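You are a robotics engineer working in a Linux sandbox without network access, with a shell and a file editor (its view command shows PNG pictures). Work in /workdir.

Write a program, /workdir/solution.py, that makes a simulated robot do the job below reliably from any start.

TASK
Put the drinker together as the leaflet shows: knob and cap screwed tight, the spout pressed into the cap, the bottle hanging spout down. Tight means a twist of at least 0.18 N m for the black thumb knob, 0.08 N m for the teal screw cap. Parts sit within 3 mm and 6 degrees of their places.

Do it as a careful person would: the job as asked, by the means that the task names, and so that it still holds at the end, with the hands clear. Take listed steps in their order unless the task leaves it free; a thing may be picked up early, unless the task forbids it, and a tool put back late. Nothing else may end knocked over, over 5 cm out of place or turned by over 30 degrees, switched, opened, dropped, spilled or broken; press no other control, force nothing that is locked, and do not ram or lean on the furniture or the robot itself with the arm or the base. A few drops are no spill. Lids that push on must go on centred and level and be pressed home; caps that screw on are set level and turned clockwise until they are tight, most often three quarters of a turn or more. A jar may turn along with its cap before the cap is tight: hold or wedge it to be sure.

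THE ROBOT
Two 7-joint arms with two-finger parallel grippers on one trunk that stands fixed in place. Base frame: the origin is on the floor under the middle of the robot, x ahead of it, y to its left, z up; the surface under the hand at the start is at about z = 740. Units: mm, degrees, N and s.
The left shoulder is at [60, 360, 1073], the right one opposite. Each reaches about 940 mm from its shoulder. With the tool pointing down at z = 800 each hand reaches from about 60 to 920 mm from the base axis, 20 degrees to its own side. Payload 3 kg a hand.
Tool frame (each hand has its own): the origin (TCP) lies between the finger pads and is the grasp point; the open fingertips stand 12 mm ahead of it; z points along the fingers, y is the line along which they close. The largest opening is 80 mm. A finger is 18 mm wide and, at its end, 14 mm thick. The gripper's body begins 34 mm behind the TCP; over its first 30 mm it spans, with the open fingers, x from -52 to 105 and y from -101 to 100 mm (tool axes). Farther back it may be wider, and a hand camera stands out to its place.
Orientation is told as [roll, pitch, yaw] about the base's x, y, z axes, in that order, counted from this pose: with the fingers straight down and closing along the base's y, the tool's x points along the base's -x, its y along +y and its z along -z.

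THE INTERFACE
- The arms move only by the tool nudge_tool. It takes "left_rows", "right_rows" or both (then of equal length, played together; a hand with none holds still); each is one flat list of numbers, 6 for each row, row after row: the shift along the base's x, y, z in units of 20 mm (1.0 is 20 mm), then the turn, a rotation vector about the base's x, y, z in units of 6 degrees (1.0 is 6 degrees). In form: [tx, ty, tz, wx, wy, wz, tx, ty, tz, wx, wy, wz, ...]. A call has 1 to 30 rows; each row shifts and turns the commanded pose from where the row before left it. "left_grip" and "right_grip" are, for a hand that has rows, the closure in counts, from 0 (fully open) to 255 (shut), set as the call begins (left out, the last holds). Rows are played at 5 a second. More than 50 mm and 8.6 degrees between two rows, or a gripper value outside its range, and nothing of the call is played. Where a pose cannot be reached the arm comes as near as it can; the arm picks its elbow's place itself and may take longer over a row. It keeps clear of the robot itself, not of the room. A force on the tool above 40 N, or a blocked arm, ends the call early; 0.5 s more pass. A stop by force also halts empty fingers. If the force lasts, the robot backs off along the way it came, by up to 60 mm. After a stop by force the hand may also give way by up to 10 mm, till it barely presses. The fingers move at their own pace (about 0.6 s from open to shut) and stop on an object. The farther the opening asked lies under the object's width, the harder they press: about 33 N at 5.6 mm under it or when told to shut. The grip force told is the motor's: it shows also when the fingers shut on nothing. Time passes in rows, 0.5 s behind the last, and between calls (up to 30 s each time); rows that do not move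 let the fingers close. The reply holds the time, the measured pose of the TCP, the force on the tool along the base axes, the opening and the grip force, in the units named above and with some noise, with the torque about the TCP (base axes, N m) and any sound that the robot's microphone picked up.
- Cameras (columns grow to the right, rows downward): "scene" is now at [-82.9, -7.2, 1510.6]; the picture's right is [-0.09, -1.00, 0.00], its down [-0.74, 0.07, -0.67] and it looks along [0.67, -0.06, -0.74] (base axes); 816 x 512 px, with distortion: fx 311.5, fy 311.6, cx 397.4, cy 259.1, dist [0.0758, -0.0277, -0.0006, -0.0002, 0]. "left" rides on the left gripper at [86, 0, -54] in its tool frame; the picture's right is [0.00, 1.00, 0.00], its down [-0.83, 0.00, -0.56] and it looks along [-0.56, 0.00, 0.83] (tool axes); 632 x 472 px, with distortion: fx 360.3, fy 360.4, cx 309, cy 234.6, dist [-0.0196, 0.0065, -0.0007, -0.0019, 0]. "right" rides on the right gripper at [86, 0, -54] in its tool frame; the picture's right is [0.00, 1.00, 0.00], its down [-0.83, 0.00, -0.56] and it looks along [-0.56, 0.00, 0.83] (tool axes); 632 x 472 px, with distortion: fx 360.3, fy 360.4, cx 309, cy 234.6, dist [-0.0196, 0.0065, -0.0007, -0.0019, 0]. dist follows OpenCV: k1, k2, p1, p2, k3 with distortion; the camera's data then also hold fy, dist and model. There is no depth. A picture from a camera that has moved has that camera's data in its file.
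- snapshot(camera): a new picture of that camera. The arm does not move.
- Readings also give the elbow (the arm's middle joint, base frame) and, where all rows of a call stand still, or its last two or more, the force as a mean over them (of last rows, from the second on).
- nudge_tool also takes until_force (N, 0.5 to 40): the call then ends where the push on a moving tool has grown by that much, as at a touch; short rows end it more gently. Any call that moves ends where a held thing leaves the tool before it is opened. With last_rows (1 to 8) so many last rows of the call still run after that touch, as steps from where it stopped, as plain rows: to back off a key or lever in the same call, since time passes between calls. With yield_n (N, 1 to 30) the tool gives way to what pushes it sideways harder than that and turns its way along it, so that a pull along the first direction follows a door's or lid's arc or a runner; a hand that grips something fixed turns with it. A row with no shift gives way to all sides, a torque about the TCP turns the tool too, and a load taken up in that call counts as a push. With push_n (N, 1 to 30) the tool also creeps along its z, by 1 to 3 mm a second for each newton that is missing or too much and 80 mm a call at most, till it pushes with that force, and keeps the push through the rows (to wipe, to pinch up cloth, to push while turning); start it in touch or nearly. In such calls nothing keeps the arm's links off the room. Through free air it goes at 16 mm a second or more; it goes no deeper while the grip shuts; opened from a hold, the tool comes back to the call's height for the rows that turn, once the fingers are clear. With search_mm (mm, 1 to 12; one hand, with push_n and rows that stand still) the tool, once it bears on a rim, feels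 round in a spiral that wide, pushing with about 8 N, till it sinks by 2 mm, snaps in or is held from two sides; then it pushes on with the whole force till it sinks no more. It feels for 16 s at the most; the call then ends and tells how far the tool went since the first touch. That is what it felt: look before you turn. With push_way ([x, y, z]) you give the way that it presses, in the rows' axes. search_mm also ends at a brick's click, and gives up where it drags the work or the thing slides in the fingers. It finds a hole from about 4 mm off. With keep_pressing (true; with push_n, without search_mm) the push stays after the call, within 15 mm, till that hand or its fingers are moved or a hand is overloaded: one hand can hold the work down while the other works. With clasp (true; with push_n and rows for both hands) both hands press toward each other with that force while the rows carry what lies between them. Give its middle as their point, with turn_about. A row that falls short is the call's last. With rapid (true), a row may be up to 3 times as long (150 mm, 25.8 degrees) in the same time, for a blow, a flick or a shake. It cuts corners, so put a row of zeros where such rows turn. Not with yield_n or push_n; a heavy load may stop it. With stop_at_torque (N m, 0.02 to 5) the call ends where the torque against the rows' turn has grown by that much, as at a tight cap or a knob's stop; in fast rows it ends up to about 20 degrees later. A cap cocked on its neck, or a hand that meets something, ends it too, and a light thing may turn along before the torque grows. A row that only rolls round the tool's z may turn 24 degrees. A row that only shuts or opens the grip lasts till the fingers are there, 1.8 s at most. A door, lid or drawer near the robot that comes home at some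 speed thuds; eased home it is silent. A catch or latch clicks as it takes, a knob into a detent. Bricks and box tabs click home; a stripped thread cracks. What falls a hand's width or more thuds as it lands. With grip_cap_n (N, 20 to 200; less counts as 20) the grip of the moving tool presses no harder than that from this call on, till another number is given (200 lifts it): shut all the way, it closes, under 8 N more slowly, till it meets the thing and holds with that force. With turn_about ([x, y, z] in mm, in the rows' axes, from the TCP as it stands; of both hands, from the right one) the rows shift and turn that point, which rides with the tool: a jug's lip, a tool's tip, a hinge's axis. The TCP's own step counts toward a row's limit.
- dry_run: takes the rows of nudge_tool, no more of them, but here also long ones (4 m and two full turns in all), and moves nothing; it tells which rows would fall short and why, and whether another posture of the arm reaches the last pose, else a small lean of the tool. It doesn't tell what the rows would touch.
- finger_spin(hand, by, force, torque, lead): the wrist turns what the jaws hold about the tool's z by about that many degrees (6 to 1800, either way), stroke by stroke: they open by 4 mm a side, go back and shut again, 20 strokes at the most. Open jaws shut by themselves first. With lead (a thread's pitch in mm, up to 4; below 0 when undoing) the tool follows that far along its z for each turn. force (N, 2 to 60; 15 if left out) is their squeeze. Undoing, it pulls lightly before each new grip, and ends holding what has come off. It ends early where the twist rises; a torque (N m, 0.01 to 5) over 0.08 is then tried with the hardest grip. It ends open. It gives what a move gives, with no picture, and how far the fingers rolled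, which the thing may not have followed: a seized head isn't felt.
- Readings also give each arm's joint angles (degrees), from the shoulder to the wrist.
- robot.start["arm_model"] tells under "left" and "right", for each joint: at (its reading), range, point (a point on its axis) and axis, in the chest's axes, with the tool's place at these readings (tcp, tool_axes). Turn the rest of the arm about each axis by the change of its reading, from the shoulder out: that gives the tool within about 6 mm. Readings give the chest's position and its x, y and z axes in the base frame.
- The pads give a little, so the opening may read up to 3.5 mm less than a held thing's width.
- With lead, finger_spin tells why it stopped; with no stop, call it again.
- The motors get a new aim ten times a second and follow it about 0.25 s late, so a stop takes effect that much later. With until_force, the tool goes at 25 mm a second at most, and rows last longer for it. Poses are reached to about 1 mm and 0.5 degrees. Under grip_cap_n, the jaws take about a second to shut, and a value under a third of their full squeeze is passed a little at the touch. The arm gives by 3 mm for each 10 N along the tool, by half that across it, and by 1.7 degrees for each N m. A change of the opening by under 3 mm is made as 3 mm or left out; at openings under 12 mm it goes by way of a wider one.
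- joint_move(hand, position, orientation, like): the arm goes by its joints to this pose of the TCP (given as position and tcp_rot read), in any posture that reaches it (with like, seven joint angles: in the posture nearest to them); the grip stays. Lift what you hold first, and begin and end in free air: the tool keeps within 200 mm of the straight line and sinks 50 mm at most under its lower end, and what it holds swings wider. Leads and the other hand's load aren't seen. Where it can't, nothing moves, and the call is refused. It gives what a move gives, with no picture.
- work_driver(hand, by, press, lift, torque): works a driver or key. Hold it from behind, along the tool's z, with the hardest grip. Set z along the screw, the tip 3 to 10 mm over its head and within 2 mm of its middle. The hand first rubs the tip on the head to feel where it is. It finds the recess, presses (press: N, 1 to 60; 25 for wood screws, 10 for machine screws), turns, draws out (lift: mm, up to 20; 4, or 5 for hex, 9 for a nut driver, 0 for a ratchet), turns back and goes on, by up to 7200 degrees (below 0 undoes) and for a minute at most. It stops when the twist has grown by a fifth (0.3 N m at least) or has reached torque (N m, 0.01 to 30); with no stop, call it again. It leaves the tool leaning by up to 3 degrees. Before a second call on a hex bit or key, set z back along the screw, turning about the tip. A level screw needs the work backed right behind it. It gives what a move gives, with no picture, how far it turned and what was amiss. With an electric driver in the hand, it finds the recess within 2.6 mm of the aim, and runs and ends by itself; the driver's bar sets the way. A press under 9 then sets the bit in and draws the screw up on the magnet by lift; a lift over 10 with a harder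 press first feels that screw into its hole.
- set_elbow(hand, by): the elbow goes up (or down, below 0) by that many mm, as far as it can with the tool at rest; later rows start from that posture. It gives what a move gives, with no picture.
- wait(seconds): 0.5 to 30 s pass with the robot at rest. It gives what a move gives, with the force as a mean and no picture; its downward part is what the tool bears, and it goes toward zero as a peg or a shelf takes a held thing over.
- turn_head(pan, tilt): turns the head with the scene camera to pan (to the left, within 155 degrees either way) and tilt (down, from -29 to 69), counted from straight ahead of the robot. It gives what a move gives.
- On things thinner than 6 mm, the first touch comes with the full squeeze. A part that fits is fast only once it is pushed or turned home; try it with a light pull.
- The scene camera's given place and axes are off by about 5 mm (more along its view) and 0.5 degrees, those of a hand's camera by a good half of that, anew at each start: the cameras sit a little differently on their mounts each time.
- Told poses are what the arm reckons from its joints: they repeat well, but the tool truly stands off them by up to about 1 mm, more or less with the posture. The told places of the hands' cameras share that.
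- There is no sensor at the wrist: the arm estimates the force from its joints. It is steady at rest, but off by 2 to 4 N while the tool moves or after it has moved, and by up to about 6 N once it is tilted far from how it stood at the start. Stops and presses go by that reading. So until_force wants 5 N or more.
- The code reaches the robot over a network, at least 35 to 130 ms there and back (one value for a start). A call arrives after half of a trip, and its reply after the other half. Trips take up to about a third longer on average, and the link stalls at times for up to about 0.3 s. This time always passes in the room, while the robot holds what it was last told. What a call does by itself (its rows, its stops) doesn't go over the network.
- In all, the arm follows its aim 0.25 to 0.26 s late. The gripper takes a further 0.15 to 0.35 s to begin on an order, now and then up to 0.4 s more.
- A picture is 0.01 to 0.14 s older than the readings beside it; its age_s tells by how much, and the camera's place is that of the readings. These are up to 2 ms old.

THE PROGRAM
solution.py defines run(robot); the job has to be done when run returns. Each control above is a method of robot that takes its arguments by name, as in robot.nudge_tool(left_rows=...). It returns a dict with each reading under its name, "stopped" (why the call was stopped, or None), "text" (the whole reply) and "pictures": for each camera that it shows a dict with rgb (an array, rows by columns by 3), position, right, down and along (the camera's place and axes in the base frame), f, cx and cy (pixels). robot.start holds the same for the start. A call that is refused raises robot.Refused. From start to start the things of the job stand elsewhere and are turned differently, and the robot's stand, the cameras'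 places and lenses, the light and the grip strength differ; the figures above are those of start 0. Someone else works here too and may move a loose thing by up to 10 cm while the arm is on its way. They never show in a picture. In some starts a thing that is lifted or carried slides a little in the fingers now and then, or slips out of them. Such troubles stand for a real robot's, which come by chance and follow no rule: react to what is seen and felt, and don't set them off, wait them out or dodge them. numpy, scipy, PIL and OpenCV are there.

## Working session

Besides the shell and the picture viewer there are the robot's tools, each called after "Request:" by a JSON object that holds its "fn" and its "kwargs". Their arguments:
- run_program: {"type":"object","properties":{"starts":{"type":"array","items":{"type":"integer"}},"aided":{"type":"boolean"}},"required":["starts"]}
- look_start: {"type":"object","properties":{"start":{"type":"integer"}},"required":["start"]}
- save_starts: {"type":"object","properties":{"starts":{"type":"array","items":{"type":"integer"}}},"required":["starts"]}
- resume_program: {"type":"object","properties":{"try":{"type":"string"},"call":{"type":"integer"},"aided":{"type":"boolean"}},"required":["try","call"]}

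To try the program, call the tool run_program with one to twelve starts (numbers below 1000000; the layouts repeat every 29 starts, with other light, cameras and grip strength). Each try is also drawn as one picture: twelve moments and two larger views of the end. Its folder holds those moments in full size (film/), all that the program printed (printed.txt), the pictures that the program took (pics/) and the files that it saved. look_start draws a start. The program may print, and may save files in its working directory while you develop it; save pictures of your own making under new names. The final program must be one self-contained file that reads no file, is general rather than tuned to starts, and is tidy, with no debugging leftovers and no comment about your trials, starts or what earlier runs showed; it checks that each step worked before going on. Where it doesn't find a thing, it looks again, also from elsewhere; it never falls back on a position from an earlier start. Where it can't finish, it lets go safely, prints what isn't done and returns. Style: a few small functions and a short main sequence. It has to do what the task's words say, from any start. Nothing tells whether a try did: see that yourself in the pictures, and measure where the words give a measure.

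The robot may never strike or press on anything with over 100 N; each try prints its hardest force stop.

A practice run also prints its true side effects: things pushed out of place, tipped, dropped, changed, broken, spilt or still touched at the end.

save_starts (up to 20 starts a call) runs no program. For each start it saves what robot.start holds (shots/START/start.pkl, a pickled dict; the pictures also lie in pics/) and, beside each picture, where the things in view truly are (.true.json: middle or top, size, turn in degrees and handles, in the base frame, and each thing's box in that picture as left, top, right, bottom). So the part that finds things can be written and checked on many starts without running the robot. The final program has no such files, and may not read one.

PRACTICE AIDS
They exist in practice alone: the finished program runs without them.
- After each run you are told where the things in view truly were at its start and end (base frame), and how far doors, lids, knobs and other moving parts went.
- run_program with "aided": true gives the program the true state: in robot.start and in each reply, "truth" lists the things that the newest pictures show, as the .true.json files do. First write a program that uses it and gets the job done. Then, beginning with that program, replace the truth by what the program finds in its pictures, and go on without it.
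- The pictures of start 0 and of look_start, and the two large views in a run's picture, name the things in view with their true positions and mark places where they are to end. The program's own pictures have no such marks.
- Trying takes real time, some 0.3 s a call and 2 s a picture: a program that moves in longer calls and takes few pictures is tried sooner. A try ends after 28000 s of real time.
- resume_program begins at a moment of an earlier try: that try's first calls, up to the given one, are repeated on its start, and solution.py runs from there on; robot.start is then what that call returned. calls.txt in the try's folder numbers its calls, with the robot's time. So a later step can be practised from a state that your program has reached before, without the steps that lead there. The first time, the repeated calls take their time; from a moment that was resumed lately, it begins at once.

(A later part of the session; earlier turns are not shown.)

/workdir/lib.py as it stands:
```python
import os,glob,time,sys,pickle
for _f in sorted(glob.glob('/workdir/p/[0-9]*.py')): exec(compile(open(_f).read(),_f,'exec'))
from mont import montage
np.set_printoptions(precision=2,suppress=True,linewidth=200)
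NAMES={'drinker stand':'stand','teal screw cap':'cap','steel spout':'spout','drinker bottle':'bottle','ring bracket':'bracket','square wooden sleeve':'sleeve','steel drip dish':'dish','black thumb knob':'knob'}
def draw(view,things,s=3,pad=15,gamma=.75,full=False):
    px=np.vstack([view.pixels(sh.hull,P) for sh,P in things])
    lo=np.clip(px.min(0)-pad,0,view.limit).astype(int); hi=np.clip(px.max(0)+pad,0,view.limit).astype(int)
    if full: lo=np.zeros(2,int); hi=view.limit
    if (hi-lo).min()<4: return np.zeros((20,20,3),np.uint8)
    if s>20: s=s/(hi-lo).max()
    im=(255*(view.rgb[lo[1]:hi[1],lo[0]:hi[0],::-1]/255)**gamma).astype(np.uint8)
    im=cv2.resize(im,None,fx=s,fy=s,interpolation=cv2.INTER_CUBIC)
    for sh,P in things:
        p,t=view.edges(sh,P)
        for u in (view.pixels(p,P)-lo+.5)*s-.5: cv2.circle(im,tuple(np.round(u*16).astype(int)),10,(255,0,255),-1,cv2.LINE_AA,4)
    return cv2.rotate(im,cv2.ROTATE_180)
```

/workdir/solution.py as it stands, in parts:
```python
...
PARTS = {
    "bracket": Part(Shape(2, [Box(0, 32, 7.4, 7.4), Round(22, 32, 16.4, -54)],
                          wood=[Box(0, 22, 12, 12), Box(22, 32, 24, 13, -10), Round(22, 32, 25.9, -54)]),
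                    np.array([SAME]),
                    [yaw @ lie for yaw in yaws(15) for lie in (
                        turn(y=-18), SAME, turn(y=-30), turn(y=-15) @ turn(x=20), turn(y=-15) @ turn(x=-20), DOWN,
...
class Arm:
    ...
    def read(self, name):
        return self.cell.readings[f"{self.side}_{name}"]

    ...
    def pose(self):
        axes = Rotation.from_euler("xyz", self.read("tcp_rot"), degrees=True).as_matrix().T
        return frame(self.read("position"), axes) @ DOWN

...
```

```bash
cd /workdir && cat p/6_job.py; cat exp_run.py devtail.py b.sh
```

```text
# ---------------------------------------------------------------- taking and setting down

PLAY, HOVER = 10, 30
FIRM, STANDING, HELD = [2, 2, 1, 0.01, 0.01, 0.7], [2, 2, 0.3, 0.3, 0.3, 3], [2, 2, 2, 1, 1, 1]
Plan = namedtuple("Plan", "cost arm grasp pose")
NO_PLAN = Plan(np.inf, None, None, None)


def axial(name, way=-1):
    """The grasps of a part with the tool along its axis, from its top or (1) from its foot."""
    return [grasp for grasp in PARTS[name].grasps if way * grasp.pose[2, 2] > 0.99]


def holds(name, poses, grasp):
    """The tool poses that hold a part so at these poses, without those that come from the side or from below."""
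    tools = (np.reshape(poses, (-1, 1, 4, 4)) @ PARTS[name].twins @ grasp.pose).reshape(-1, 4, 4)
    return tools[tools[:, 2, 2] < -0.3]


def plan(cell, name, goals, grasps=None, arms=None):
    """The best arm and grasp to take a part and, if there are goals, to set it at one of them."""
    grasps, best = grasps or PARTS[name].grasps, NO_PLAN
    costs = [grasp.cost for grasp in grasps] + cell.whim(len(grasps))
    for n in np.argsort(costs):
        grasp, opening = grasps[n], grasps[n].width + PLAY
        takes = holds(name, cell.places[name], grasp)
        puts = None if goals is None else holds(name, goals, grasp)
        if (not len(takes) or goals is not None and not len(puts)
                or fingers(grasp.width + 3).gap(grasp.pose[None], SHAPES[name], SAME)[0] < 0.5):
            continue
        for arm in arms or [arm for arm in cell.arms if not arm.load]:
            cost, pose = arm.choose(takes, opening, arm.obstacles(), costs[n], best.cost)
            if pose is not None and goals is not None:
                cost = arm.choose(puts, opening, arm.obstacles([name]), cost, best.cost).cost
            if cost < best.cost:
                best = Plan(cost, arm, grasp, pose)
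    return best


def inspect(arm, view):
    """Measures how the load sits in the fingers."""
    score, pose = in_hand(SHAPES[arm.load], arm.pose, arm.grasp.pose, arm.cell.screened([view], arm.load))
    if score < 0.5 * FOUND:
        raise Trouble(f"the {arm.load} is not held as it should be")
    arm.grasp = arm.grasp._replace(pose=inv(pose) @ arm.pose)


def clasp(arm, name, grasp, pose):
    """Shuts the fingers on a part that has this pose."""
    arm.grip(0)
    if not grasp.width - 4 < arm.read("opening") < grasp.width + 2:
        raise Trouble(f"the fingers did not close on the {name} as they should")
    x, _, z = (inv(pose @ grasp.pose) @ arm.pose)[:3, 3]
    arm.load, arm.grasp = name, grasp._replace(pose=grasp.pose @ shift(x, 0, z))


def close_in(arm, name, grasp, tool, spread):
    """From a pose drawn back from the tool pose: looks again, goes in and grips."""
    score, pose = judge(SHAPES[name], [tool @ inv(grasp.pose)], arm.cell.screened([arm.look()], name), spread)
    if score < 0.75 * FOUND:
        raise Trouble(f"the {name} is no longer where it was")
    arm.jump(backed(pose @ grasp.pose, 22))
    if arm.line(pose @ grasp.pose, step=4, until_force=8):
        raise Trouble(f"the fingers met something on their way to the {name}")
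    clasp(arm, name, grasp, pose)


def take(cell, name, way):
    """Picks a part up as planned; returns the arm that holds it."""
    _, arm, grasp, tool = way
    arm.grip(grasp.width + PLAY)
    arm.travel(backed(tool, HOVER))
    close_in(arm, name, grasp, tool, STANDING)
    del cell.places[name]
    arm.line(backed(arm.aim, HOVER), step=10)
    inspect(arm, arm.look())
    return arm


def bring(arm, goals, lift):
    """Carries the load to a place above one of the goals; returns that goal."""
    tool = arm.choose(holds(arm.load, goals, arm.grasp), arm.grasp.width + PLAY, arm.obstacles()).pose
    if tool is None:
        raise Trouble(f"there is no room to set the {arm.load} down")
    arm.travel(backed(tool, lift))
    return tool @ inv(arm.grasp.pose)


def align(arm, goal, base, place, offset, spread):
    """Brings the load to an offset from its goal on the base, by pictures of both; returns the goal as seen."""
    seat = inv(place) @ goal
    for _ in range(3):
        view = arm.look()
        inspect(arm, view)
        score, seen = judge(SHAPES[base], [place], arm.cell.screened([view], base), spread)
        if score < 0.5 * FOUND:
            raise Trouble(f"the {base} is no longer where it was")
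        miss = inv(arm.load_pose) @ shift(*offset) @ seen @ seat
        arm.jump(shift(*offset) @ seen @ seat @ arm.grasp.pose)
        if norm(miss[:3, 3]) < 6 and norm(rotvec(miss)) < 3:
            break
    return seen @ seat


def feel(arm, way, force=10):
    """Presses the load along a way, and feels round for its hole."""
    arm.play(STILL, push_n=force, push_way=way.tolist(), search_mm=4)
    arm.aim = arm.pose


def advance(arm, goal, way=-UP, slack=2.0):
    """Moves the load along a way until it touches at its goal; on a rim, it feels for the hole."""
    for _ in range(3):
        arm.line(shift(*((goal - arm.load_pose)[:3, 3] @ way + 2) * way) @ arm.aim, step=2.5, until_force=6)
        miss = (goal - arm.load_pose)[:3, 3]
        if norm(np.cross(miss, way)) > 5:
            break
        if miss @ way < slack:
            return
        feel(arm, way)
    raise Trouble(f"the {arm.load} does not go into its place")


def let_go(arm):
    arm.cell.places[arm.load], arm.load = arm.load_pose, None
    arm.grip(arm.grasp.width + PLAY)
    arm.line(backed(arm.aim, HOVER), step=10)


def free_places(cell, name):
    """Poses in which a part can rest in its usual way, at a roomy place that both arms reach."""
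    spots = carry(cell.stand, np.stack(np.meshgrid(range(-110, 91, 20), range(-260, 261, 20), 10), -1).reshape(-1, 3))
    room = np.min([shape.distance(carry(inv(pose), spots)) for shape, pose in cell.obstacles(["floor", name])], 0)
    x, y, _ = spots[np.argmax(np.minimum(room, 75) - 0.12 * norm(spots[:, :2] - [520, 0]) + cell.whim(len(spots)))]
    shape, lie = SHAPES[name], PARTS[name].rests[0]
    return np.array([settle(shape, shift(x, y) @ yaw @ shift(*-shape.middle(lie)) @ lie, cell.stand)
                     for yaw in (yaws(45) if lie[2, 2] < 0.99 else [SAME])])


def hold_out(arm):
    """Holds the load out level toward the other arm, above a free part of the board."""
    x, y, z = arm.cell.stand[:3, 3]
    spot = shift(min(x - 30, 580), y - np.copysign(150, y) + 60 * arm.sign, z + 265)
    poses = spot @ turn(x=90 * arm.sign) @ ROUND
    tool = arm.choose(poses, 80, arm.obstacles(), 8 * np.abs(poses[:, 2, 1])).pose
    if tool is None:
        raise Trouble(f"the {arm.load} cannot be held out")
    arm.travel(tool)
    inspect(arm, arm.look())


def meet(giver, grasps):
    """The other hand takes hold of the giver's load too."""
    hold_out(giver)
    name, taker, best = giver.load, giver.other, NO_PLAN
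    for grasp in sorted(grasps, key=lambda grasp: grasp.cost):
        tools = giver.load_pose @ PARTS[name].twins @ grasp.pose
        costs = grasp.cost + 10 * np.abs(tools[:, :3, 1] @ giver.pose[:3, 1]) + 1e3 * (tools[:, 2, 2] < -0.3)
        cost, tool = taker.choose(tools, grasp.width + PLAY, taker.obstacles(together=True), costs, min(best.cost, 1e3))
        if cost < best.cost:
            best = Plan(cost, taker, grasp, tool)
    if best.pose is None:
        raise Trouble(f"the other hand cannot take the {name}")
    taker.grip(best.grasp.width + 2 * PLAY)
    taker.travel(backed(best.pose, 130), together=True)
    taker.jump(backed(best.pose, 50))
    close_in(taker, name, best.grasp, best.pose, HELD)
    return taker


def withdraw(arm):
    """Opens a hand whose load the other one holds, and draws it back."""
    arm.load = None
    arm.grip(arm.grasp.width + 2 * PLAY)
    arm.line(backed(arm.aim, 110))
    return arm.other


def set_down(arm):
    """Sets the load at a roomy place, the usual way up; through the other hand if it is held upside down."""
    cell, name = arm.cell, arm.load
    goals = free_places(cell, name)
    if arm.choose(holds(name, goals, arm.grasp), arm.grasp.width + PLAY, arm.obstacles()).pose is None:
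        meet(arm, [grasp for grasp in PARTS[name].grasps if (goals[0] @ grasp.pose)[2, 2] < -0.8])
        arm = withdraw(arm)
    goal = bring(arm, goals, HOVER)
    arm.line(shift(z=-4) @ goal @ arm.grasp.pose, step=2, until_force=5)
    let_go(arm)


def rearrange(cell, name):
    way = plan(cell, name, free_places(cell, name))
    way = way if way.arm else plan(cell, name, None)
    if not way.arm:
        raise Trouble(f"there is no way to take the {name}")
    set_down(take(cell, name, way))


def fetch(cell, name, goal, grasps=None, arms=None):
    """Takes a part so that it can be set at the goal; returns the arm that holds it."""
    for _ in range(3):
        locate(cell, name)
        way = plan(cell, name, goal, grasps, arms)
        if way.arm:
            return take(cell, name, way)
        rearrange(cell, name)
    raise Trouble(f"the {name} cannot be taken the right way")


def spin(arm, by, torque, lead):
    """Turns what is between the fingers clockwise and ends open; returns whether the twist rose to the torque."""
    arm.load = None
    stopped = arm.order("finger_spin", hand=arm.side, by=by, torque=torque, lead=lead)
    arm.aim = arm.pose
    return "twist" in (stopped or "")


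# ---------------------------------------------------------------- the job

def check_seat(arm, name, goal, base="stand"):
    """Looks from two sides whether a part that was let go sits at its goal on the base."""
    cell, shape, seat = arm.cell, SHAPES[name], inv(arm.cell.places[base]) @ goal
    views = close_views(cell, name, arm)
    score, pose = judge(shape, [goal, cell.places[name]], views, [1, 1, 2, 3, 3, 3])
    if score < FOUND:
        raise Trouble(f"the {name} is not in its place")
    cell.places[name] = pose
    goal = refine(SHAPES[base], cell.places[base], cell.screened(views, base), FIRM).pose @ seat
    if norm(shape.middle(pose) - shape.middle(goal)) > 2.2 or angle(pose[:3, 2], goal[:3, 2]) > 4:
        raise Trouble(f"the {name} does not sit well")


def mount(cell, name, x, z, clear, grasps=None):
    """Sets a part on the stand at (x, z), from above the height `clear`."""
    arm = fetch(cell, name, cell.stand @ shift(x, 0, z), grasps)
    goal = bring(arm, cell.stand @ shift(x, 0, z), clear - z + 10)
    goal = align(arm, goal, "stand", cell.stand, (clear - z + 8) * UP, FIRM)
    advance(arm, goal)
    if name == "dish":
        feel(arm, -UP, 8)
    let_go(arm)
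    check_seat(arm, name, goal)
    cell.loose.remove(name)


def screw_knob(cell):
    if "knob" in cell.loose:
        mount(cell, "knob", POST_X, THREAD_START, STUD_TOP, axial("knob"))
    _, arm, grasp, tool = plan(cell, "knob", None, axial("knob")[:1])
    if not arm:
        raise Trouble("the knob is out of reach")
    arm.grip(grasp.width + PLAY)
    arm.travel(backed(tool, HOVER))
    close_in(arm, "knob", grasp, tool, STANDING)
    tight = any(spin(arm, 720, 0.24, STUD_PITCH) for _ in range(4))
    spin(arm, 30, 0.3, STUD_PITCH)
    arm.line(backed(arm.aim, HOVER), step=10)
    check_seat(arm, "knob", cell.stand @ shift(POST_X, 0, BRACKET_TOP))
    if not tight:
        raise Trouble("the knob does not come tight")


def join(arm, whole, *parts):
    """From now on the parts count as a whole, which the arm holds."""
    for name in parts:
        arm.cell.loose.remove(name)
        arm.cell.places.pop(name, None)
    arm.cell.loose.append(whole)
    arm.load = whole


def stand_bottle(cell, arm):
    """Sees to it that the bottle stands upright, with room for the arm's hand to turn above it."""
    grasp = axial("capped bottle")[0]
    for _ in range(3):
        locate(cell, "bottle")
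        tools = cell.places["bottle"] @ ROUND @ grasp.pose
        if tools[0, 2, 2] < -0.99 and arm.choose(tools, 45, arm.obstacles()).cost < 12:
            if min(shape.gap(tools, *obstacle).min() for shape in (HAND, fingers(45))
                   for obstacle in arm.obstacles(["bottle"])) > 6:
                return
        rearrange(cell, "bottle")
    raise Trouble("the bottle cannot be stood clear")


def start_cap(cell, arm):
    """Screws the cap onto the standing bottle until that turns along, and lifts the bottle by it."""
    stand_bottle(cell, arm)
    fetch(cell, "cap", cell.places["bottle"] @ shift(z=CAP_ON_NECK), axial("cap"), [arm])
    goal = bring(arm, cell.places["bottle"] @ shift(z=CAP_ON_NECK), 25)
    goal = align(arm, goal, "bottle", cell.places["bottle"], 18 * UP, STANDING)
    advance(arm, goal)
    bottle, grasp = shift(z=-CAP_ON_NECK) @ arm.load_pose, axial("capped bottle")[0]
    cell.places["cap"] = arm.load_pose
    spin(arm, 450, 0.1, NECK_PITCH)
    tools = bottle @ yaws(1) @ grasp.pose
    arm.jump(tools[np.argmax(tools[:, :3, 0] @ arm.pose[:3, 0])])
    clasp(arm, "capped bottle", grasp, arm.aim @ inv(grasp.pose))
    arm.line(backed(arm.aim, HOVER), step=10)
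    join(arm, "capped bottle", "bottle", "cap")
    inspect(arm, arm.look())


def spout_arm(cell):
    """The arm on the spout's side."""
    if "spout" not in cell.places:
        locate(cell, "spout")
    return max(cell.arms, key=lambda arm: arm.sign * cell.places["spout"][1, 3])


def screw_cap(cell):
    """One hand holds the bottle by its foot while the other turns the cap tight."""
    arm = spout_arm(cell)
    if "cap" in cell.loose:
        start_cap(cell, arm)
    else:
        fetch(cell, "capped bottle", None, axial("capped bottle"), [arm])
    meet(arm, axial("capped bottle", 1)[:1])
    tight = spin(arm, 500, 0.16, NECK_PITCH)
    withdraw(arm)
    if not tight:
        raise Trouble("the cap does not come tight")
def run(robot):
    cell=Cell(robot)
    get_bearings(cell)
    screw_cap(cell)
    robot.say('END',len(robot.log)-1)


# ================= development only
import pickle as _pickle, time as _time, traceback as _tb
np.set_printoptions(precision=1, suppress=True, linewidth=200)
_NAMES={'drinker stand':'stand','teal screw cap':'cap','steel spout':'spout','drinker bottle':'bottle','ring bracket':'bracket','square wooden sleeve':'sleeve','steel drip dish':'dish','black thumb knob':'knob','drinker leaflet':'leaflet'}
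def _dec(r):
    r=dict(r)
    if r.get('pictures'): r['pictures']={c:dict(p,rgb=cv2.imdecode(p['rgb'],1)) for c,p in r['pictures'].items()}
    return r
class _Rec:
    def __init__(s, robot):
        s.r, s.Refused, s.log, s.truth, s.n = robot, robot.Refused, [], {}, 0
        s.old=_pickle.load(open(_RESUME[0]+'/log.pkl','rb'))[:_RESUME[1]+1] if _RESUME and type(robot).__name__!='Replay' else None
        s.start = _dec(s.old[0][2]) if s.old else dict(robot.start); s.note('start', {}, s.start); s.out=open('trace.txt','w')
    def note(s, name, k, reply):
        for t in reply.get('truth') or []: s.truth[_NAMES.get(t['name'], t['name'])] = t
        r = dict(reply)
        if r.get('pictures'): r['pictures'] = {c: dict(p, rgb=cv2.imencode('.png', p['rgb'])[1]) for c, p in r['pictures'].items()}
        s.log.append((name, k, r))
    def say(s,*a): print(*a,file=s.out,flush=True)
    def __getattr__(s, name):
        def call(**k):
            try:
                if s.old and len(s.log)<len(s.old):
                    n,_,reply=s.old[len(s.log)]; assert n==name,(len(s.log),n,name)
                    if isinstance(reply,str): raise s.Refused(reply)
                    reply=_dec(reply)
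                else: reply = getattr(s.r, name)(**k)
            except s.Refused as e:
                s.log.append((name,k,str(e))); s.say('   REFUSED',name,k,e); raise
            s.note(name, k, reply); s.n+=1
            h = k.get('hand') or ('left' if 'left_rows' in k else 'right' if 'right_rows' in k else None)
            if h:
                o={a:b for a,b in k.items() if not a.endswith('rows') and a not in('hand','position','orientation','like')}
                extra=[x for x in reply['text'].split('\n') if not x.startswith(('left_','right_','chest','head','time_s','left joints','right joints'))]
                s.say(f"   #{len(s.log)-1} {reply['time_s']:.0f}s {name[:5]} {h[0]}", np.array(reply[h+'_position']), np.array(reply[h+'_tcp_rot']), 'F', np.array(reply[h+'_ft_force']), 'M', reply[h+'_moment'], 'op', reply[h+'_opening'], o or '', ' | '.join(extra)[:260].replace('the force on the tool changed by as much as was asked; the commanded pose now lies on the row\'s line, as far along as the tool got','touch'))
            elif name not in('wait','snapshot') or 'heard' in reply.get('text',''): s.say(f'   #{len(s.log)-1}',name,k,reply.get('text','')[-80:])
            return reply
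        return call
def _true(name):
    t=_R.truth.get({'capped bottle':'bottle','filled bottle':'bottle'}.get(name,name)); return t
def _cmp(name,pose):
    t=_true(name)
    if t is None or pose is None: return 'no truth' if t is None else 'None'
    mid=carry(pose,np.array([[0,0,57.]]))[0] if name=='stand' else carry(pose,np.array([[0,0,50.]]))[0] if 'bottle' in name else PARTS[name].shape.middle(pose)
    return f"err {mid-t['centre']} tilt {angle(pose[:3,2],UP):.0f}/{t['tilt']} at {np.array(t['centre'])}"
_judge=judge
_judge_resting=judge_resting; _QUIET=[0]
def judge_resting(part,poses,views,stand):
    t=_time.time(); _QUIET[0]+=1; f=_judge_resting(part,poses,views,stand); _QUIET[0]-=1; return _told(part.shape,poses,views,f,t)
_in_hand=in_hand
def in_hand(shape,tool,grasp,views):
    t=_time.time(); _QUIET[0]+=1; f=_in_hand(shape,tool,grasp,views); _QUIET[0]-=1; return _told(shape,[],views,f,t)
def judge(shape,poses,views,spread,*a,**k):
    t=_time.time(); f=_judge(shape,poses,views,spread,*a,**k)
    return f if _QUIET[0] else _told(shape,poses,views,f,t)
def _told(shape,poses,views,f,t):
    name=[n for n,p in SHAPES.items() if p is shape][0]
    _R.say(f' @{len(_R.log)-1} judge {name} n{len(poses)} v{len(views)} score {f.score:.2f}',_cmp(name,f.pose),f'{_time.time()-t:.1f}s')
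    if _SHOW is not None and f.pose is not None: _SHOW.append((len(_R.log)-1,name,f,shape,[(v,list(v.screens)) for v in views]))
    return f
_plan=plan
def plan(cell,name,*a,**k):
    t=_time.time(); w=_plan(cell,name,*a,**k)
    _R.say(f' plan {name}', w.arm and f'{w.arm.side} cost {w.cost:.1f} w{w.grasp.width} at {w.grasp.pose[:3,3]} dir {w.grasp.pose[:3,2]}',f'{_time.time()-t:.1f}s'); return w
_inspect=inspect
def inspect(arm,view):
    g=arm.grasp.pose; _inspect(arm,view); d=inv(arm.grasp.pose)@g
    _R.say(f' in hand {arm.load}: origin {inv(arm.grasp.pose)[:3,3]} change {(inv(arm.grasp.pose)-inv(g))[:3,3]} turn {rotvec(d)}')
class Trouble(Exception):
    def __init__(s,m): super().__init__(m); _R.say('!! TROUBLE',m)
_SHOW=None
_run=run
def run(robot):
    global _R
    _R=_Rec(robot); t=_time.time(); c=_time.process_time()
    try: _run(_R)
    except Exception: _R.say(_tb.format_exc()); print(_tb.format_exc().strip().split('\n')[-1][:200])
    print(f'real {_time.time()-t:.0f}s cpu {_time.process_time()-c:.0f}s')
    if type(robot).__name__!='Replay': _pickle.dump(_R.log,open('log.pkl','wb'))
#!/bin/bash
# b.sh [run call]: dev build
cd /workdir
R=None; [ -n "$1" ] && R="('/workdir/runs/$1',$2)"
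(cat p/[1-6]*.py exp_run.py; echo "_RESUME=$R"; cat devtail.py) > solution.py; python3 -m py_compile solution.py
```

```bash
cd /workdir && cat p/4_see.py; cat replay.py; cat show.py
```

```text
# ---------------------------------------------------------------- pictures

# log(red / green) and log(blue / green), counted from the board's: mean, change with brightness, spread.
MATERIALS = {
    "green": ((-0.01, 0.00), (0.07, 0.09), (0.03, 0.03)),
    "pine": ((0.44, -0.27), (-0.09, 0.17), (0.04, 0.04)),
    "wood": ((0.59, -0.53), (-0.11, 0.25), (0.06, 0.10)),
    "grey": ((0.27, 0.07), (-0.01, 0.00), (0.05, 0.06)),
    "blue": ((0.07, 0.20), (0.08, 0.06), (0.05, 0.04)),
    "teal": ((-0.90, 0.08), (0.10, 0.07), (0.28, 0.06)),
    "red": ((0.95, -0.19), (-0.20, 0.02), (0.16, 0.08)),
}


def sample(image, pixels):
    return cv2.remap(image, pixels.astype(np.float32), None, cv2.INTER_LINEAR, borderMode=cv2.BORDER_REPLICATE)


class View:
    """A picture with the pose of its camera, that camera's colour of the board, and what stands in the way."""

    def __init__(self, picture, pose, green=None, screens=()):
        self.pose, self.green, self.screens = pose, green, list(screens)
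        self.focal = np.array([picture["f"], picture.get("fy", picture["f"])])
        self.centre = np.array([picture["cx"], picture["cy"]])
        self.dist = np.array(picture.get("dist", np.zeros(5)), float)
        self.rgb = np.asarray(picture["rgb"], np.float32)
        self.light = cv2.GaussianBlur(((self.rgb + 8) / 100) ** 2, (0, 0), 0.7)
        self.log = np.log(cv2.GaussianBlur(self.rgb, (0, 0), 1.0) + 6)
        self.limit = np.array(self.rgb.shape[1::-1]) - 1

    @property
    def eye(self):
        return self.pose[:3, 3]

    def project(self, pose, points):
        """Pixels of the points of a thing, given its pose in the camera's frame."""
        p = carry(pose, points)
        x, y = np.moveaxis(np.clip(p[..., :2] / np.maximum(p[..., 2:], 1), -1.6, 1.6), -1, 0)
        k1, k2, p1, p2, k3 = self.dist
        r = x * x + y * y
        gain = 1 + np.minimum(r, 2.5) * (k1 + np.minimum(r, 2.5) * (k2 + r * k3))
        bent = [x * gain + 2 * p1 * x * y + p2 * (r + 2 * x * x), y * gain + p1 * (r + 2 * y * y) + 2 * p2 * x * y]
        return np.stack(bent, -1) * self.focal + self.centre

    def pixels(self, points, pose=SAME):
        return self.project(inv(self.pose) @ pose, points)

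    def points(self, pixels, height):
        """Where the pixels' rays meet a level plane."""
        flat = ((np.asarray(pixels, float) - self.centre) / self.focal).reshape(-1, 1, 2)
        flat = cv2.undistortPoints(flat, np.eye(3), self.dist)[:, 0]
        rays = np.c_[flat, np.ones(len(flat))] @ self.pose[:3, :3].T
        return self.eye + rays * (height - self.eye[2]) / np.minimum(rays[:, 2:], -0.05)

    def inside(self, pixels):
        return ((pixels > 3) & (pixels < self.limit - 3)).all(-1)

    @cached_property
    def paints(self):
        """For each paint, how likely each pixel shows it."""
        log = self.log - np.float32(self.green)
        bright = log[..., 1]
        tint, noise = log[..., ::2] - bright[..., None], 1.2 * np.exp(-self.log[..., ::2])
        odds = {}
        for name, (mean, slope, spread) in MATERIALS.items():
            spread = np.hypot(np.float32(spread), noise)
            miss = norm((tint - np.float32(mean) - np.float32(slope) * np.maximum(bright, -1.4)[..., None]) / spread)
            odds[name] = (1 + miss ** 2 / 6) ** -4 / (spread[..., 0] * spread[..., 1])
        total = sum(odds.values()) + 0.02
        paints = {name: share / total for name, share in odds.items()}
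        return dict(paints, black=paints["grey"] * np.clip(-0.2 - 2 * bright, 0, 1),
                    steel=paints["grey"] * np.clip(3.4 + 2 * bright, 0, 1))

    def covered(self):
        """A mask of the pixels that show the screens."""
        mask = np.zeros(self.rgb.shape[:2], np.uint8)
        for shape, pose in self.screens:
            for solid in shape.solids:
                if carry(inv(self.pose) @ pose, solid.hull)[:, 2].min() > 15:
                    cv2.fillConvexPoly(mask, cv2.convexHull(np.int32(self.pixels(solid.hull, pose).round())), 1)
        return cv2.dilate(mask, np.ones((5, 5))) > 0

    def evidence(self, shape):
        """One layer for each paint of the shape: 1 where a pixel has it, -1 where not, 0 behind the screens."""
        return np.dstack([2 * self.paints[name] - 1 for name in shape.paints]) * ~self.covered()[..., None]

    def stamp(self, shape, pose, scale):
        """The shape's paints as layers of a small picture, and the place of its corner."""
        points, paint = shape.skin
        order = np.argsort(-carry(inv(self.pose) @ pose, points)[:, 2])
        pixels = np.int32((self.pixels(points[order], pose) + 0.5) * scale + 1000) - 1000
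        corner = pixels.min(0)
        labels = np.full((pixels.max(0) - corner + 1)[::-1], -1)
        labels[pixels[:, 1] - corner[1], pixels[:, 0] - corner[0]] = paint[order]
        return np.float32(labels[..., None] == np.arange(len(shape.paints))), corner

    def edges(self, shape, pose):
        """The edge points of a shape that this camera can see, with their tangents."""
        points, tangents = shape.seen_edges(carry(inv(pose), self.eye[None])[0])
        seen = self.inside(self.pixels(points, pose))
        for screen, place in self.screens:
            seen &= ~screen.hides(carry(inv(place) @ pose, points), carry(inv(place), self.eye[None])[0])
        return points[seen], tangents[seen]

    def match(self, pose, points, tangents, reach):
        """For each edge point: its normal in the picture, the way along it to the best step, and how clear that is."""
        at = self.project(pose, points)
        along = self.project(pose, points + 0.2 * tangents) - at
        along /= norm(along)[:, None] + 1e-9
        normal = along[:, ::-1] * [1, -1]
        offsets = np.arange(-reach - 1, reach + 1.1, 0.5)
        line = at[:, None] + offsets[:, None] * normal[:, None]
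        profile = sum(sample(self.light, line + k * along[:, None]) for k in (-1.5, 0, 1.5)) / 3
        slope = norm(profile[:, 2:] - profile[:, :-2])
        before, here, after = slope[:, :-2], slope[:, 1:-1], slope[:, 2:]
        where = offsets[2:-2] + 0.25 * (before - after) / np.minimum(before - 2 * here + after, -1e-6)
        step = 10 * norm(profile[:, 3:-1] ** 0.25 - profile[:, 1:-3] ** 0.25)
        clear = step ** 2 / (step ** 2 + 0.35 ** 2) * ((here >= before) & (here > after))
        best = np.arange(len(at)), np.argmax(clear * step ** 0.3 * np.exp(-(where / reach) ** 2), 1)
        return normal, np.clip(where[best], -reach, reach), clear[best]


# ---------------------------------------------------------------- fitting shapes to pictures

Fit = namedtuple("Fit", "score pose")
SURE_POINTS, REACHES = 60, (7, 5, 4, 3, 2, 2)
AT_REST, UPRIGHT = [3, 3, 0.7, 3, 3, 10], [3, 3, 0.4, 0.1, 0.1, 10]


def best_of(fits):
    return max(fits, key=lambda fit: fit.score)


def adjust(sights, spread, reaches):
    """Fits numbers, of the given spread about zero, so that edges fall on steps in the pictures.

    A sight is a view, edge points with their tangents, and a function that gives for rows of the numbers the poses
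    of the points in the camera's frame. Returns the numbers and the share of the edges that found a step.
    """
    spread = np.asarray(spread, float)
    x = np.zeros(len(spread))
    for reach in reaches:
        matrix, vector, found, total = np.diag(spread ** -2), -x / spread ** 2, 0, 1e-9
        for view, (points, tangents), posed in sights:
            if len(points) > 2:
                poses = posed(x + 0.01 * np.eye(len(x) + 1, len(x)))
                normal, off, clear = view.match(poses[-1], points, tangents, reach)
                length = np.sin(np.radians(angle(unit(points - inv(poses[-1])[:3, 3]), unit(tangents))))
                moved = view.project(poses, points)
                jac = np.sum((moved[:-1] - moved[-1]) * normal, 2) / 0.01
                weight = length * clear / (1 + (off / (0.35 * reach)) ** 2) * min(1, SURE_POINTS / length.sum())
                matrix, vector = matrix + (jac * weight) @ jac.T, vector + (jac * weight) @ off
                found, total = found + length @ (clear * np.exp(-(off / 1.2) ** 2)), total + length.sum()
        x = x + np.linalg.solve(matrix, vector)
    return x, found / total


def refine(shape, pose, views, spread, axes=SAME, reaches=REACHES):
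    """The pose whose edges fit the views best; spread is its freedom along and about the axes."""
    pivot = frame(shape.middle(pose), axes[:3, :3].T)

    def posed(x, view=None):
        return (inv(view.pose) @ pivot if view else pivot) @ twists(x) @ inv(pivot) @ pose

    x, share = adjust([(view, view.edges(shape, pose), partial(posed, view=view)) for view in views], spread, reaches)
    return Fit(share, posed(x[None])[0])


class Colours:
    """Compares the colours in a view with a shape's, at a scale that suits the shape near a given point."""

    def __init__(self, view, shape, point):
        self.view, self.shape = view, shape
        self.scale = min(1.0, norm(point - view.eye) / view.focal[0] / (1.1 * shape.step))
        layers = cv2.resize(view.evidence(shape), None, fx=self.scale, fy=self.scale, interpolation=cv2.INTER_AREA)
        self.layers = np.pad(np.atleast_3d(layers), ((1, 1), (1, 1), (0, 0)))

    def cut(self, pose, margin):
        """The shape's stamp, and the evidence under it and a margin round it."""
        stamp, corner = self.view.stamp(self.shape, pose, self.scale)
        rows, columns = (np.clip(np.arange(-margin, size + margin) + first + 1, 0, limit - 1)
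                         for size, first, limit in zip(stamp.shape, corner[::-1], self.layers.shape))
        return stamp, self.layers[rows][:, columns]

    def slide(self, pose):
        """The best sum of evidence within the shape's own size, and the way there in pixels."""
        margin = int(0.8 * self.shape.size / self.shape.step)
        stamp, window = self.cut(pose, margin)
        _, total, _, at = cv2.minMaxLoc(cv2.matchTemplate(np.ascontiguousarray(window), stamp, cv2.TM_CCORR))
        return total, np.subtract(at, margin) / self.scale

    def fill(self, pose):
        """1 if the shape at this pose has its colours all over and none of them around it, 0 if it has them nowhere."""
        stamp, window = self.cut(pose, 4)
        stamp = np.pad(stamp, ((4, 4), (4, 4), (0, 0)))
        inner, outer = (cv2.dilate(stamp.max(2), np.ones((n, n))) for n in (3, 9))
        spill = np.mean(np.maximum(window[outer > inner].max(1), 0))
        return (0.5 + 0.5 * np.sum(window * stamp) / stamp.sum()) * (1 - 0.8 * spill)


def settle(shape, pose, stand):
    """Lets a shape down onto the table, the board or the stand's base."""
    x, y, z = np.abs(carry(inv(stand) @ pose, shape.probes) + [0, 0, 1000]).T
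    ground = np.select([(x < 60) & (y < 50), (x < BOARD_SIZE[0] / 2 - 2) & (y < BOARD_SIZE[1] / 2 - 2)],
                       [BASE_TOP, 0], -BOARD_THICKNESS)
    return shift(z=(ground + 1000 - z).max()) @ pose


def patches(view, shape, stand, count):
    """Pixels in the middle of the patches on the table that have the shape's main paint."""
    width = int(0.8 * shape.size * view.focal[0] / (view.eye[2] - stand[2, 3])) | 1
    paint = np.maximum(view.evidence(shape)[..., 0], 0)
    blobs = cv2.blur(paint, (width, width)) - cv2.blur(paint, (4 * width, 4 * width))
    for _ in range(4 * count):
        _, strength, _, pixel = cv2.minMaxLoc(blobs)
        if strength < 0.06 or not count:
            return
        cv2.circle(blobs, pixel, 2 * width, 0, -1)
        x, y, _ = carry(inv(stand), view.points([pixel], stand[2, 3]))[0]
        if -180 < x < 300 and abs(y) < 480:
            count -= 1
            yield np.array(pixel, float)


def guesses(view, shape, lies, pixel, stand, count):
    """The resting poses near a pixel that agree best with the colours there."""
    point = view.points([pixel], stand[2, 3] + shape.mid[2])[0]
    colours, found = Colours(view, shape, point), []
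    for lie in lies:
        pose = settle(shape, shift(*point - shape.middle(lie)) @ lie, stand)
        total, way = colours.slide(pose)
        target = view.pixels(shape.middle(pose)[None]) + way
        for _ in range(2):
            middle = shape.middle(pose)
            pose = settle(shape, shift(*view.points(target, middle[2])[0] - middle) @ pose, stand)
        found.append(Fit(total, pose))
    ranked = sorted(found, key=lambda fit: -fit.score)
    usual = [fit for fit in ranked[count:] if fit.pose[2, 2] > 0.9 * lies[0][2, 2] > 0.5]
    return [fit.pose for fit in ranked[:count] + usual[:2] if fit.score > 0]


def judge(shape, poses, views, spread, axes=SAME, reaches=REACHES):
    """Refines each pose; returns the one whose edges and colours agree best with the views."""
    best = Fit(0.0, None)
    for pose in poses:
        share, pose = refine(shape, pose, views, spread, axes, reaches)
        if share > 0.8 * best.score:
            share, pose = refine(shape, pose, views, spread, axes, (3, 2, 2))
            fills = [Colours(view, shape, shape.middle(pose)).fill(pose) for view in views]
            best = best_of([best, Fit(share * max(fills), pose)])
    return best


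def judge_resting(part, poses, views, stand):
    """The best of the poses of a part that lies on something. A level or usual way to lie counts for more."""
    best = Fit(0.0, None)
    for pose in poses:
        plumb = abs(pose[2, 2]) > 0.999 and len(part.twins) > 1
        score, pose = judge(part.shape, [pose], views, UPRIGHT if plumb else AT_REST)
        if pose is not None:
            afloat = abs(settle(part.shape, pose, stand)[2, 3] - pose[2, 3])
            usual = (pose @ part.twins)[:, 2, 2] - part.rests[0][2, 2]
            score *= (1 if np.abs(usual).min() < 0.3 else 0.8) * (0.75 + 0.25 * np.exp(-(afloat / 4) ** 2))
            best = best_of([best, Fit(score, pose)])
    return best


def find(part, views, stand):
    """Searches the views for a part that rests on the table."""
    poses = [pose for view in views for pixel in patches(view, part.shape, stand, 4)
             for pose in guesses(view, part.shape, part.rests, pixel, stand, 4)]
    return judge_resting(part, poses, views, stand)


def in_hand(shape, tool, grasp, views):
    """The pose of a held shape: about where the grasp had it, unless it has clearly slid or swung."""
    pad, inside = tool @ shift(z=3), shift(z=-3) @ inv(grasp)
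    slides = [SAME, shift(z=5), shift(z=-5), shift(z=11), shift(x=6), shift(x=-6), turn(y=14), turn(y=-14)]
    still = judge(shape, [pad @ inside], views, [0.15, 0.1, 0.15, 0.2, 0.4, 0.2], tool)
    slid = judge(shape, [pad @ slide @ inside for slide in slides], views, [2.5, 0.1, 2.5, 0.4, 5, 0.4], tool,
                 (16, 12, 9, *REACHES))
    return slid if slid.score > 1.25 * still.score else still


def pad_edges(opening, grown=0.0):
    """Points and tangents along the edges of the finger pads that a hand's camera sees."""
    mirror = np.array([[[1, 1, 1]], [[1, -1, 1]]])
    points = np.linspace(PAD_EDGES[:, 0], PAD_EDGES[:, 1], 8).reshape(-1, 3)
    tangents = np.tile(PAD_EDGES[:, 1] - PAD_EDGES[:, 0], (8, 1)) / 10
    points = points + grown * (points - PAD_MIDDLE) + [0, opening / 2, 0]
    return np.vstack(points * mirror), np.vstack(tangents * mirror)


def find_pads(sightings):
    """How far a hand's camera sits off its told place, from views of the hand's own pads: (view, tool, opening)."""
    grid = np.stack(np.meshgrid(*[np.arange(-14, 15) * step for step in (0.7, 0.7, 1.1)]), -1).reshape(-1, 1, 3)
    contrast = 0
    for view, tool, opening in sightings:
        dark, bright = (carry(inv(view.pose) @ tool, pad_edges(opening, grown)[0]) + grid for grown in (-0.1, 0.1))
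        dark, bright = (sample(view.log[..., 1], view.project(SAME, points)) for points in (dark, bright))
        contrast += np.tanh(bright - dark).sum(1)
    start = shift(*grid[np.argmax(contrast), 0])
    sights = [(view, pad_edges(opening), lambda x, seen=start @ inv(view.pose) @ tool: twists(x) @ seen)
              for view, tool, opening in sightings]
    x, share = adjust(sights, [2, 2, 2, 0.1, 0.1, 0.1], (4, 3, 2, 2))
    return Fit(share, inv(twists(x[None])[0] @ start))


def calibrate(sightings, views, stand):
    """The remaining error of a camera's mount, and the stand's pose, from views of the pads and of the stand."""
    def on_hand(seen):
        return lambda x: twists(x[:, :6]) @ seen

    def on_table(view):
        return lambda x: twists(x[:, :6]) @ inv(view.pose) @ stand @ twists(x[:, 6:])

    sights = 4 * [(view, pad_edges(opening), on_hand(inv(view.pose) @ tool)) for view, tool, opening in sightings]
    sights += [(view, view.edges(shape, stand), on_table(view)) for view in views for shape in (STAND, BOARD)]
    x, _ = adjust(sights, [1, 1, 1, 0.2, 0.2, 0.2, 4, 4, 2, 0.01, 0.01, 1], (9, 7, 5, 4, 3, 3, 2, 2))
    mount, move = twists(x.reshape(2, 6))
    return inv(mount), stand @ move


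def board_green(view, stand):
    """The board's colour in its better lit parts."""
    pixels = view.pixels(np.stack(np.meshgrid(range(-130, 131, 10), range(-370, 371, 10), 0), -1).reshape(-1, 3), stand)
    colours = sample(view.log, pixels[None])[0][view.inside(pixels)]
    colours = colours[colours[:, 1] > colours[:, 0] + 0.08]
    if len(colours) < 100:
        raise Trouble("the board is not in view")
    return np.median(colours[np.argsort(colours[:, 1])[len(colours) // 2:-len(colours) // 10]], 0)


def find_board(view):
    """Roughly, the pose of the board's top: where a rectangle of its size covers most green."""
    red, green, blue = np.moveaxis(view.log, -1, 0)
    mask = np.float32((green > red + 0.06) & (green > blue + 0.06))
    grid = np.stack(np.meshgrid(np.arange(-500, 500, 4.0), np.arange(-800, 800, 4.0), 0), -1)[:, :, 0]
    fits = []
    for yaw in range(-25, 26):
        place = shift(600, 0, TABLE_HEIGHT + BOARD_THICKNESS / 2) @ turn(z=yaw)
        shares = cv2.blur(sample(mask, view.pixels(grid, place)), (BOARD_SIZE // 4).tolist())
        _, share, _, (column, row) = cv2.minMaxLoc(cv2.blur(shares, (7, 7)))
        fits.append(Fit(share, place @ shift(*grid[row, column, :2], BOARD_THICKNESS / 2)))
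    return best_of(fits)


def find_stand(views, board):
    """The stand in the board's middle, with its post at either end."""
    poses = [board @ shift(x, y) @ way for x in (-14, 0, 14) for y in (-12, 0, 12) for way in yaws(180)]
    poses = [refine(STAND, pose, views, [9, 9, 1, 0.01, 0.01, 1], reaches=(10, 8, 6, 4, 3)) for pose in poses]
    return judge(STAND, [best_of(poses).pose], views, [3, 3, 1, 0.01, 0.01, 0.5])


def find_leaflet(views, stand):
    """The leaflet's face, from the line on which it meets the table behind the board, or None."""
    x, y = np.meshgrid(np.arange(155, 280, 2.0), np.arange(-450, 450, 2.0))
    grid = carry(stand, np.dstack([x, y, 0 * x - BOARD_THICKNESS]))
    paper = [sample(view.paints["steel"], view.pixels(grid)) * view.inside(view.pixels(grid)) for view in views]
    paper = np.uint8(cv2.blur(np.max(paper, 0), (3, 3)) > 0.5)
    outlines, _ = cv2.findContours(paper, cv2.RETR_EXTERNAL, cv2.CHAIN_APPROX_NONE)
    areas = [cv2.contourArea(outline) for outline in outlines]
    large = [outline for outline, area in zip(outlines, areas) if area > 0.3 * max(areas)]
    if not large:
        return None
    corners = cv2.approxPolyDP(cv2.convexHull(np.vstack(large)), 1.5, True)[:, 0]
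    corners = grid[corners[:, 1], corners[:, 0]]
    sides = [(a, b) for a, b in zip(corners, np.roll(corners, 1, 0)) if b[1] > a[1] + 60 or a[1] > b[1] + 60]
    back = corners[:, 0].max() - 10
    sides = [sorted(side, key=lambda end: end[1]) for side in sides if max(side[0][0], side[1][0]) < back]
    if not sides:
        return None
    a, b = max(sides, key=lambda side: norm(side[0] - side[1]))
    return shift(*(a + b) / 2) @ turn(z=np.degrees(np.arctan2(a[0] - b[0], b[1] - a[1]))) @ turn(y=LEAFLET_LEAN)
"""replay.py RUN [solution]: runs a program on the recorded replies of a run (dev only)"""
import sys,os,pickle,cv2,numpy as np
class Done(BaseException): pass
class Replay:
    replay=True
    class Refused(Exception): pass
    def __init__(s,run):
        s.log=pickle.load(open(run+'/log.pkl','rb')); s.i=0; s.start=s.dec(s.log[0][2])
    def dec(s,r):
        r=dict(r)
        if r.get('pictures'): r['pictures']={c:dict(p,rgb=cv2.imdecode(p['rgb'],1)) for c,p in r['pictures'].items()}
        return r
    def __getattr__(s,name):
        def call(**k):
            s.i+=1
            if s.i>=len(s.log) or s.i>getattr(Replay,'stop',1e9): raise Done
            n,k0,r=s.log[s.i]
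            if n!=name: print('DIVERGED at',s.i,n,name); raise Done
            if isinstance(r,str): raise s.Refused(r)
            return s.dec(r)
        return call
def replay(run,sol=None,stop=1e9):
    run=os.path.abspath(run); g={'__name__':'sol'}; sol=os.path.abspath(sol) if sol else run+'/solution.py'
    exec(compile(open(sol).read(),sol,'exec'),g); g['_SHOW']=[]; Replay.stop=stop
    cwd=os.getcwd(); os.makedirs('/tmp/rp%d'%os.getpid(),exist_ok=True); os.chdir('/tmp/rp%d'%os.getpid())
    try: g['run'](Replay(run))
    except Done: pass
    os.chdir(cwd); return g
"""show.py RUN first last [names]: overlays of the fits between two call numbers"""
from lib import *
from replay import replay
g=replay(sys.argv[1],None,int(sys.argv[3])); ims=[];lab=[]
for n,name,f,shape,views in g['_SHOW']:
    if n>=int(sys.argv[2]) and (len(sys.argv)<5 or name in sys.argv[4].split(',')):
        for v,scr in views:
            v.screens=scr; ims.append(draw(v,[(shape,f.pose)],int(os.environ.get('SZ',220)))); lab.append(f'{n} {name[:7]} {f.score:.2f}')
montage(ims,'v/a.png',1400//int(os.environ.get('SZ',220)),labels=lab)
```

```bash
cd /workdir && tail -n 32 runs/019_start0/trace.txt; ls runs/019_start0 runs
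```

```text
 @80 judge bottle n1 v1 score 0.54 err [0.  0.4 0.1] tilt 0/0 at [ 448. -219.  807.] 0.1s
   #81 145s joint r [ 447.6 -218.5  881.8] [-0.1  0.  72.5] F [-0.1 -0.1  0.4] M [-0.05, 0.12, 0.02] op 29.2  
 @83 judge cap n0 v1 score 0.32 err [-0.5  0.   0. ] tilt 0/0 at [ 448. -219.  880.] 0.6s
 in hand cap: origin [ 0.5 -0.1 13.8] change [ 0.1 -0.  -0. ] turn [ 0.  -0.1 -0. ]
 @83 judge bottle n1 v1 score 0.51 err [-0.2  0.2  0.1] tilt 0/0 at [ 448. -219.  807.] 0.0s
   #84 148s joint r [ 447.6 -218.5  882. ] [-0.1  0.  72.5] F [-0.2 -0.1  0.3] M [-0.05, 0.12, 0.03] op 29.2  
   #85 151s nudge r [ 447.9 -218.4  863.2] [-0.1  0.  72.5] F [1.2 0.3 2.8] M [-0.08, 0.45, 0.04] op 29.2 {'until_force': 6} stopped in row 9 (right hand): touch
   #86 181s finge r [ 447.5 -217.6  860.7] [  0.1  -0.2 -17.8] F [-0.1  0.5 -0.9] M [-0.05, 0.15, 0.0] op 45.4 {'by': 450, 'torque': 0.1, 'lead': 4} fingers rolled: 450.0 | strokes: 4
   #87 182s joint r [ 447.3 -218.7  859.7] [  0.1  -0.2 -17.8] F [ 0.3  0.  -1.3] M [0.01, 0.23, 0.0] op 45.4  
   #88 184s nudge r [ 447.2 -218.7  859.6] [  0.1  -0.2 -17.4] F [ 1.  -0.8 -1.5] M [0.07, 0.3, -0.06] op 29.5 {'right_grip': 255} 
   #89 185s nudge r [ 447.2 -218.9  889.7] [  0.1  -0.2 -17.4] F [ 0.4  0.2 -0.6] M [0.03, 0.22, 0.07] op 29.5  
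 @91 judge capped bottle n0 v1 score 0.29 err [-0.1 -1.   2.5] tilt 1/1 at [ 448. -218.  837.] 1.0s
 in hand capped bottle: origin [ -0.3   0.5 100. ] change [ 0.2  0.5 -3.2] turn [-0.4  0.3 -0. ]
   #92 190s nudge r [ 447.8 -218.8 1012.2] [  0.1  -0.1 -17.4] F [ 0.6 -0.3 -0.1] M [0.0, 0.13, 0.07] op 29.5  
   #93 193s joint r [ 542.7   49.9 1021.8] [ -15.3   89.8 -105.2] F [-1.6 -0.2  1.3] M [-0.65, 0.07, -0.12] op 29.5  
 @95 judge capped bottle n0 v1 score 0.27 err [-1.3 -1.8 -0. ] tilt 90/90 at [ 544.  102. 1021.] 0.8s
 in hand capped bottle: origin [  0.    0.7 100.1] change [0.3 0.2 0. ] turn [-0.1  0.2  0. ]
!! TROUBLE the other hand cannot take the capped bottle
Traceback (most recent call last):
  File "solution.py", line 1454, in run
    try: _run(_R)
         ~~~~^^^^
  File "solution.py", line 1374, in run
    screw_cap(cell)
    ~~~~~~~~~^^^^^^
  File "solution.py", line 1366, in screw_cap
    meet(arm, axial("capped bottle", 1)[:1])
    ~~~~^^^^^^^^^^^^^^^^^^^^^^^^^^^^^^^^^^^^
  File "solution.py", line 1211, in meet
    raise Trouble(f"the other hand cannot take the {name}")
<run_path>.Trouble: the other hand cannot take the capped bottle

runs:
002_start1
004_start0
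005_start0
006_start28
007_start28
008_start10
008_start13
008_start19
008_start21
008_start25
008_start6
009_start30
009_start32
009_start36
009_start37
009_start41
009_start46
009_start49
009_start53
010_start0
011_start0
011_start13
012_start0
012_start13
013_start0
014_start58
014_start59
014_start60
014_start62
014_start64
014_start68
014_start71
014_start77
014_start78
014_start79
014_start82
014_start83
015_start0
015_start28
015_start30
015_start32
016_start28
016_start30
016_start32
016_start36
016_start37
016_start41
017_start28
018_start28
019_start0
019_start28
019_start36
019_start41

runs/019_start0:
calls.txt
film
film.png
log.pkl
pics
printed.txt
solution.py
trace.txt
```

```bash
cd /workdir && python3 - <<'E'
import re
s=open('p/6_job.py').read()
s=s.replace('''    """The grasps of a part with the tool along its axis, from its top or (1) from its foot."""
    return [grasp for grasp in PARTS[name].grasps if way * grasp.pose[2, 2] > 0.99]
''','''    """The grasps of a part with the tool along its axis, from its top or (1) from its foot; the best one first."""
    return sorted((grasp for grasp in PARTS[name].grasps if way * grasp.pose[2, 2] > 0.99), key=lambda g: g.cost)
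''')
open('p/6_job.py','w').write(s)
E
./b.sh 019_start0 95; python3 - <<'E'
g={}
exec(open('/workdir/solution.py').read(),g)
for n in ('capped bottle','knob','cap','filled bottle'):
  for w in (-1,1): print(n,w,[(x.width,x.pose[2,3].round(),x.cost) for x in g['axial'](n,w)])
E
cat runs/019_start0/calls.txt | sed -n '90,100p' | cut -c1-200
```

```text
capped bottle -1 [(30, np.float64(103.0), 0.0), (42, np.float64(33.0), 21.0), (42, np.float64(63.0), 23.0)]
capped bottle 1 [(42, np.float64(27.0), 3.0), (42, np.float64(57.0), 5.0), (30, np.float64(97.0), 18.0)]
knob -1 [(26, np.float64(15.0), 0.0), (26, np.float64(18.0), 2.0), (26, np.float64(8.0), 21.0)]
knob 1 [(26, np.float64(2.0), 3.0), (26, np.float64(9.0), 18.0), (26, np.float64(12.0), 20.0)]
cap -1 [(30, np.float64(15.0), 0.0), (30, np.float64(18.0), 2.0), (30, np.float64(7.0), 21.0)]
cap 1 [(30, np.float64(1.0), 3.0), (30, np.float64(9.0), 18.0), (30, np.float64(12.0), 20.0)]
filled bottle -1 [(42, np.float64(33.0), 18.0), (42, np.float64(18.0), 20.0), (42, np.float64(63.0), 22.0)]
filled bottle 1 [(42, np.float64(27.0), 0.0), (42, np.float64(12.0), 2.0), (42, np.float64(57.0), 4.0)]
90 186.3 s wait
91 186.4 s snapshot
92 189.5 s nudge_tool
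93 192.8 s joint_move
94 193.9 s wait
95 194.0 s snapshot
```

Request:
{"fn": "resume_program", "kwargs": {"try": "019_start0", "call": 95, "aided": true}}

```text
start 0: the program ran to its end; ended at 271 s after 11 calls; force stops 0; side effects: drinker bottle is still touched; picture: runs/020_start0/film.png
truly, at the start (base frame, mm): steel drip dish middle [686.0, 183.0, 764.0], turned -135.0 degrees; square wooden sleeve middle [541.0, 263.0, 785.0], turned 131.0 degrees; ring bracket middle [526.0, 190.0, 773.0], turned 78.0 degrees; drinker bottle middle [448.0, -219.0, 807.0], turned 101.0 degrees; black thumb knob middle [688.0, -54.0, 765.0], turned 35.0 degrees; teal screw cap middle [631.0, -295.0, 769.0], turned 88.0 degrees; steel spout middle [590.0, -360.0, 765.0], turned -142.0 degrees; drinker stand middle [573.0, -40.0, 814.0], turned -90.0 degrees; drinker kit board middle [573.0, -40.0, 759.0], turned -90.0 degrees; drinker leaflet middle [875.0, -82.0, 873.0], turned -96.0 degrees
truly, at the end (base frame, mm): steel drip dish middle [686.0, 183.0, 764.0], turned -135.0 degrees; square wooden sleeve middle [541.0, 263.0, 785.0], turned 131.0 degrees; ring bracket middle [526.0, 190.0, 773.0], turned 78.0 degrees; drinker bottle middle [544.0, 102.0, 1021.0], turned 1.0 degrees; black thumb knob middle [688.0, -54.0, 765.0], turned 35.0 degrees; teal screw cap middle [543.0, 53.0, 1021.0], turned 179.0 degrees; steel spout middle [589.0, -359.0, 765.0], turned 128.0 degrees; drinker stand middle [573.0, -40.0, 814.0], turned -90.0 degrees; drinker kit board middle [573.0, -40.0, 759.0], turned -90.0 degrees; drinker leaflet middle [875.0, -82.0, 873.0], turned -96.0 degrees
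<run_path>.Trouble: the cap does not come tight
real 92s cpu 24s
```

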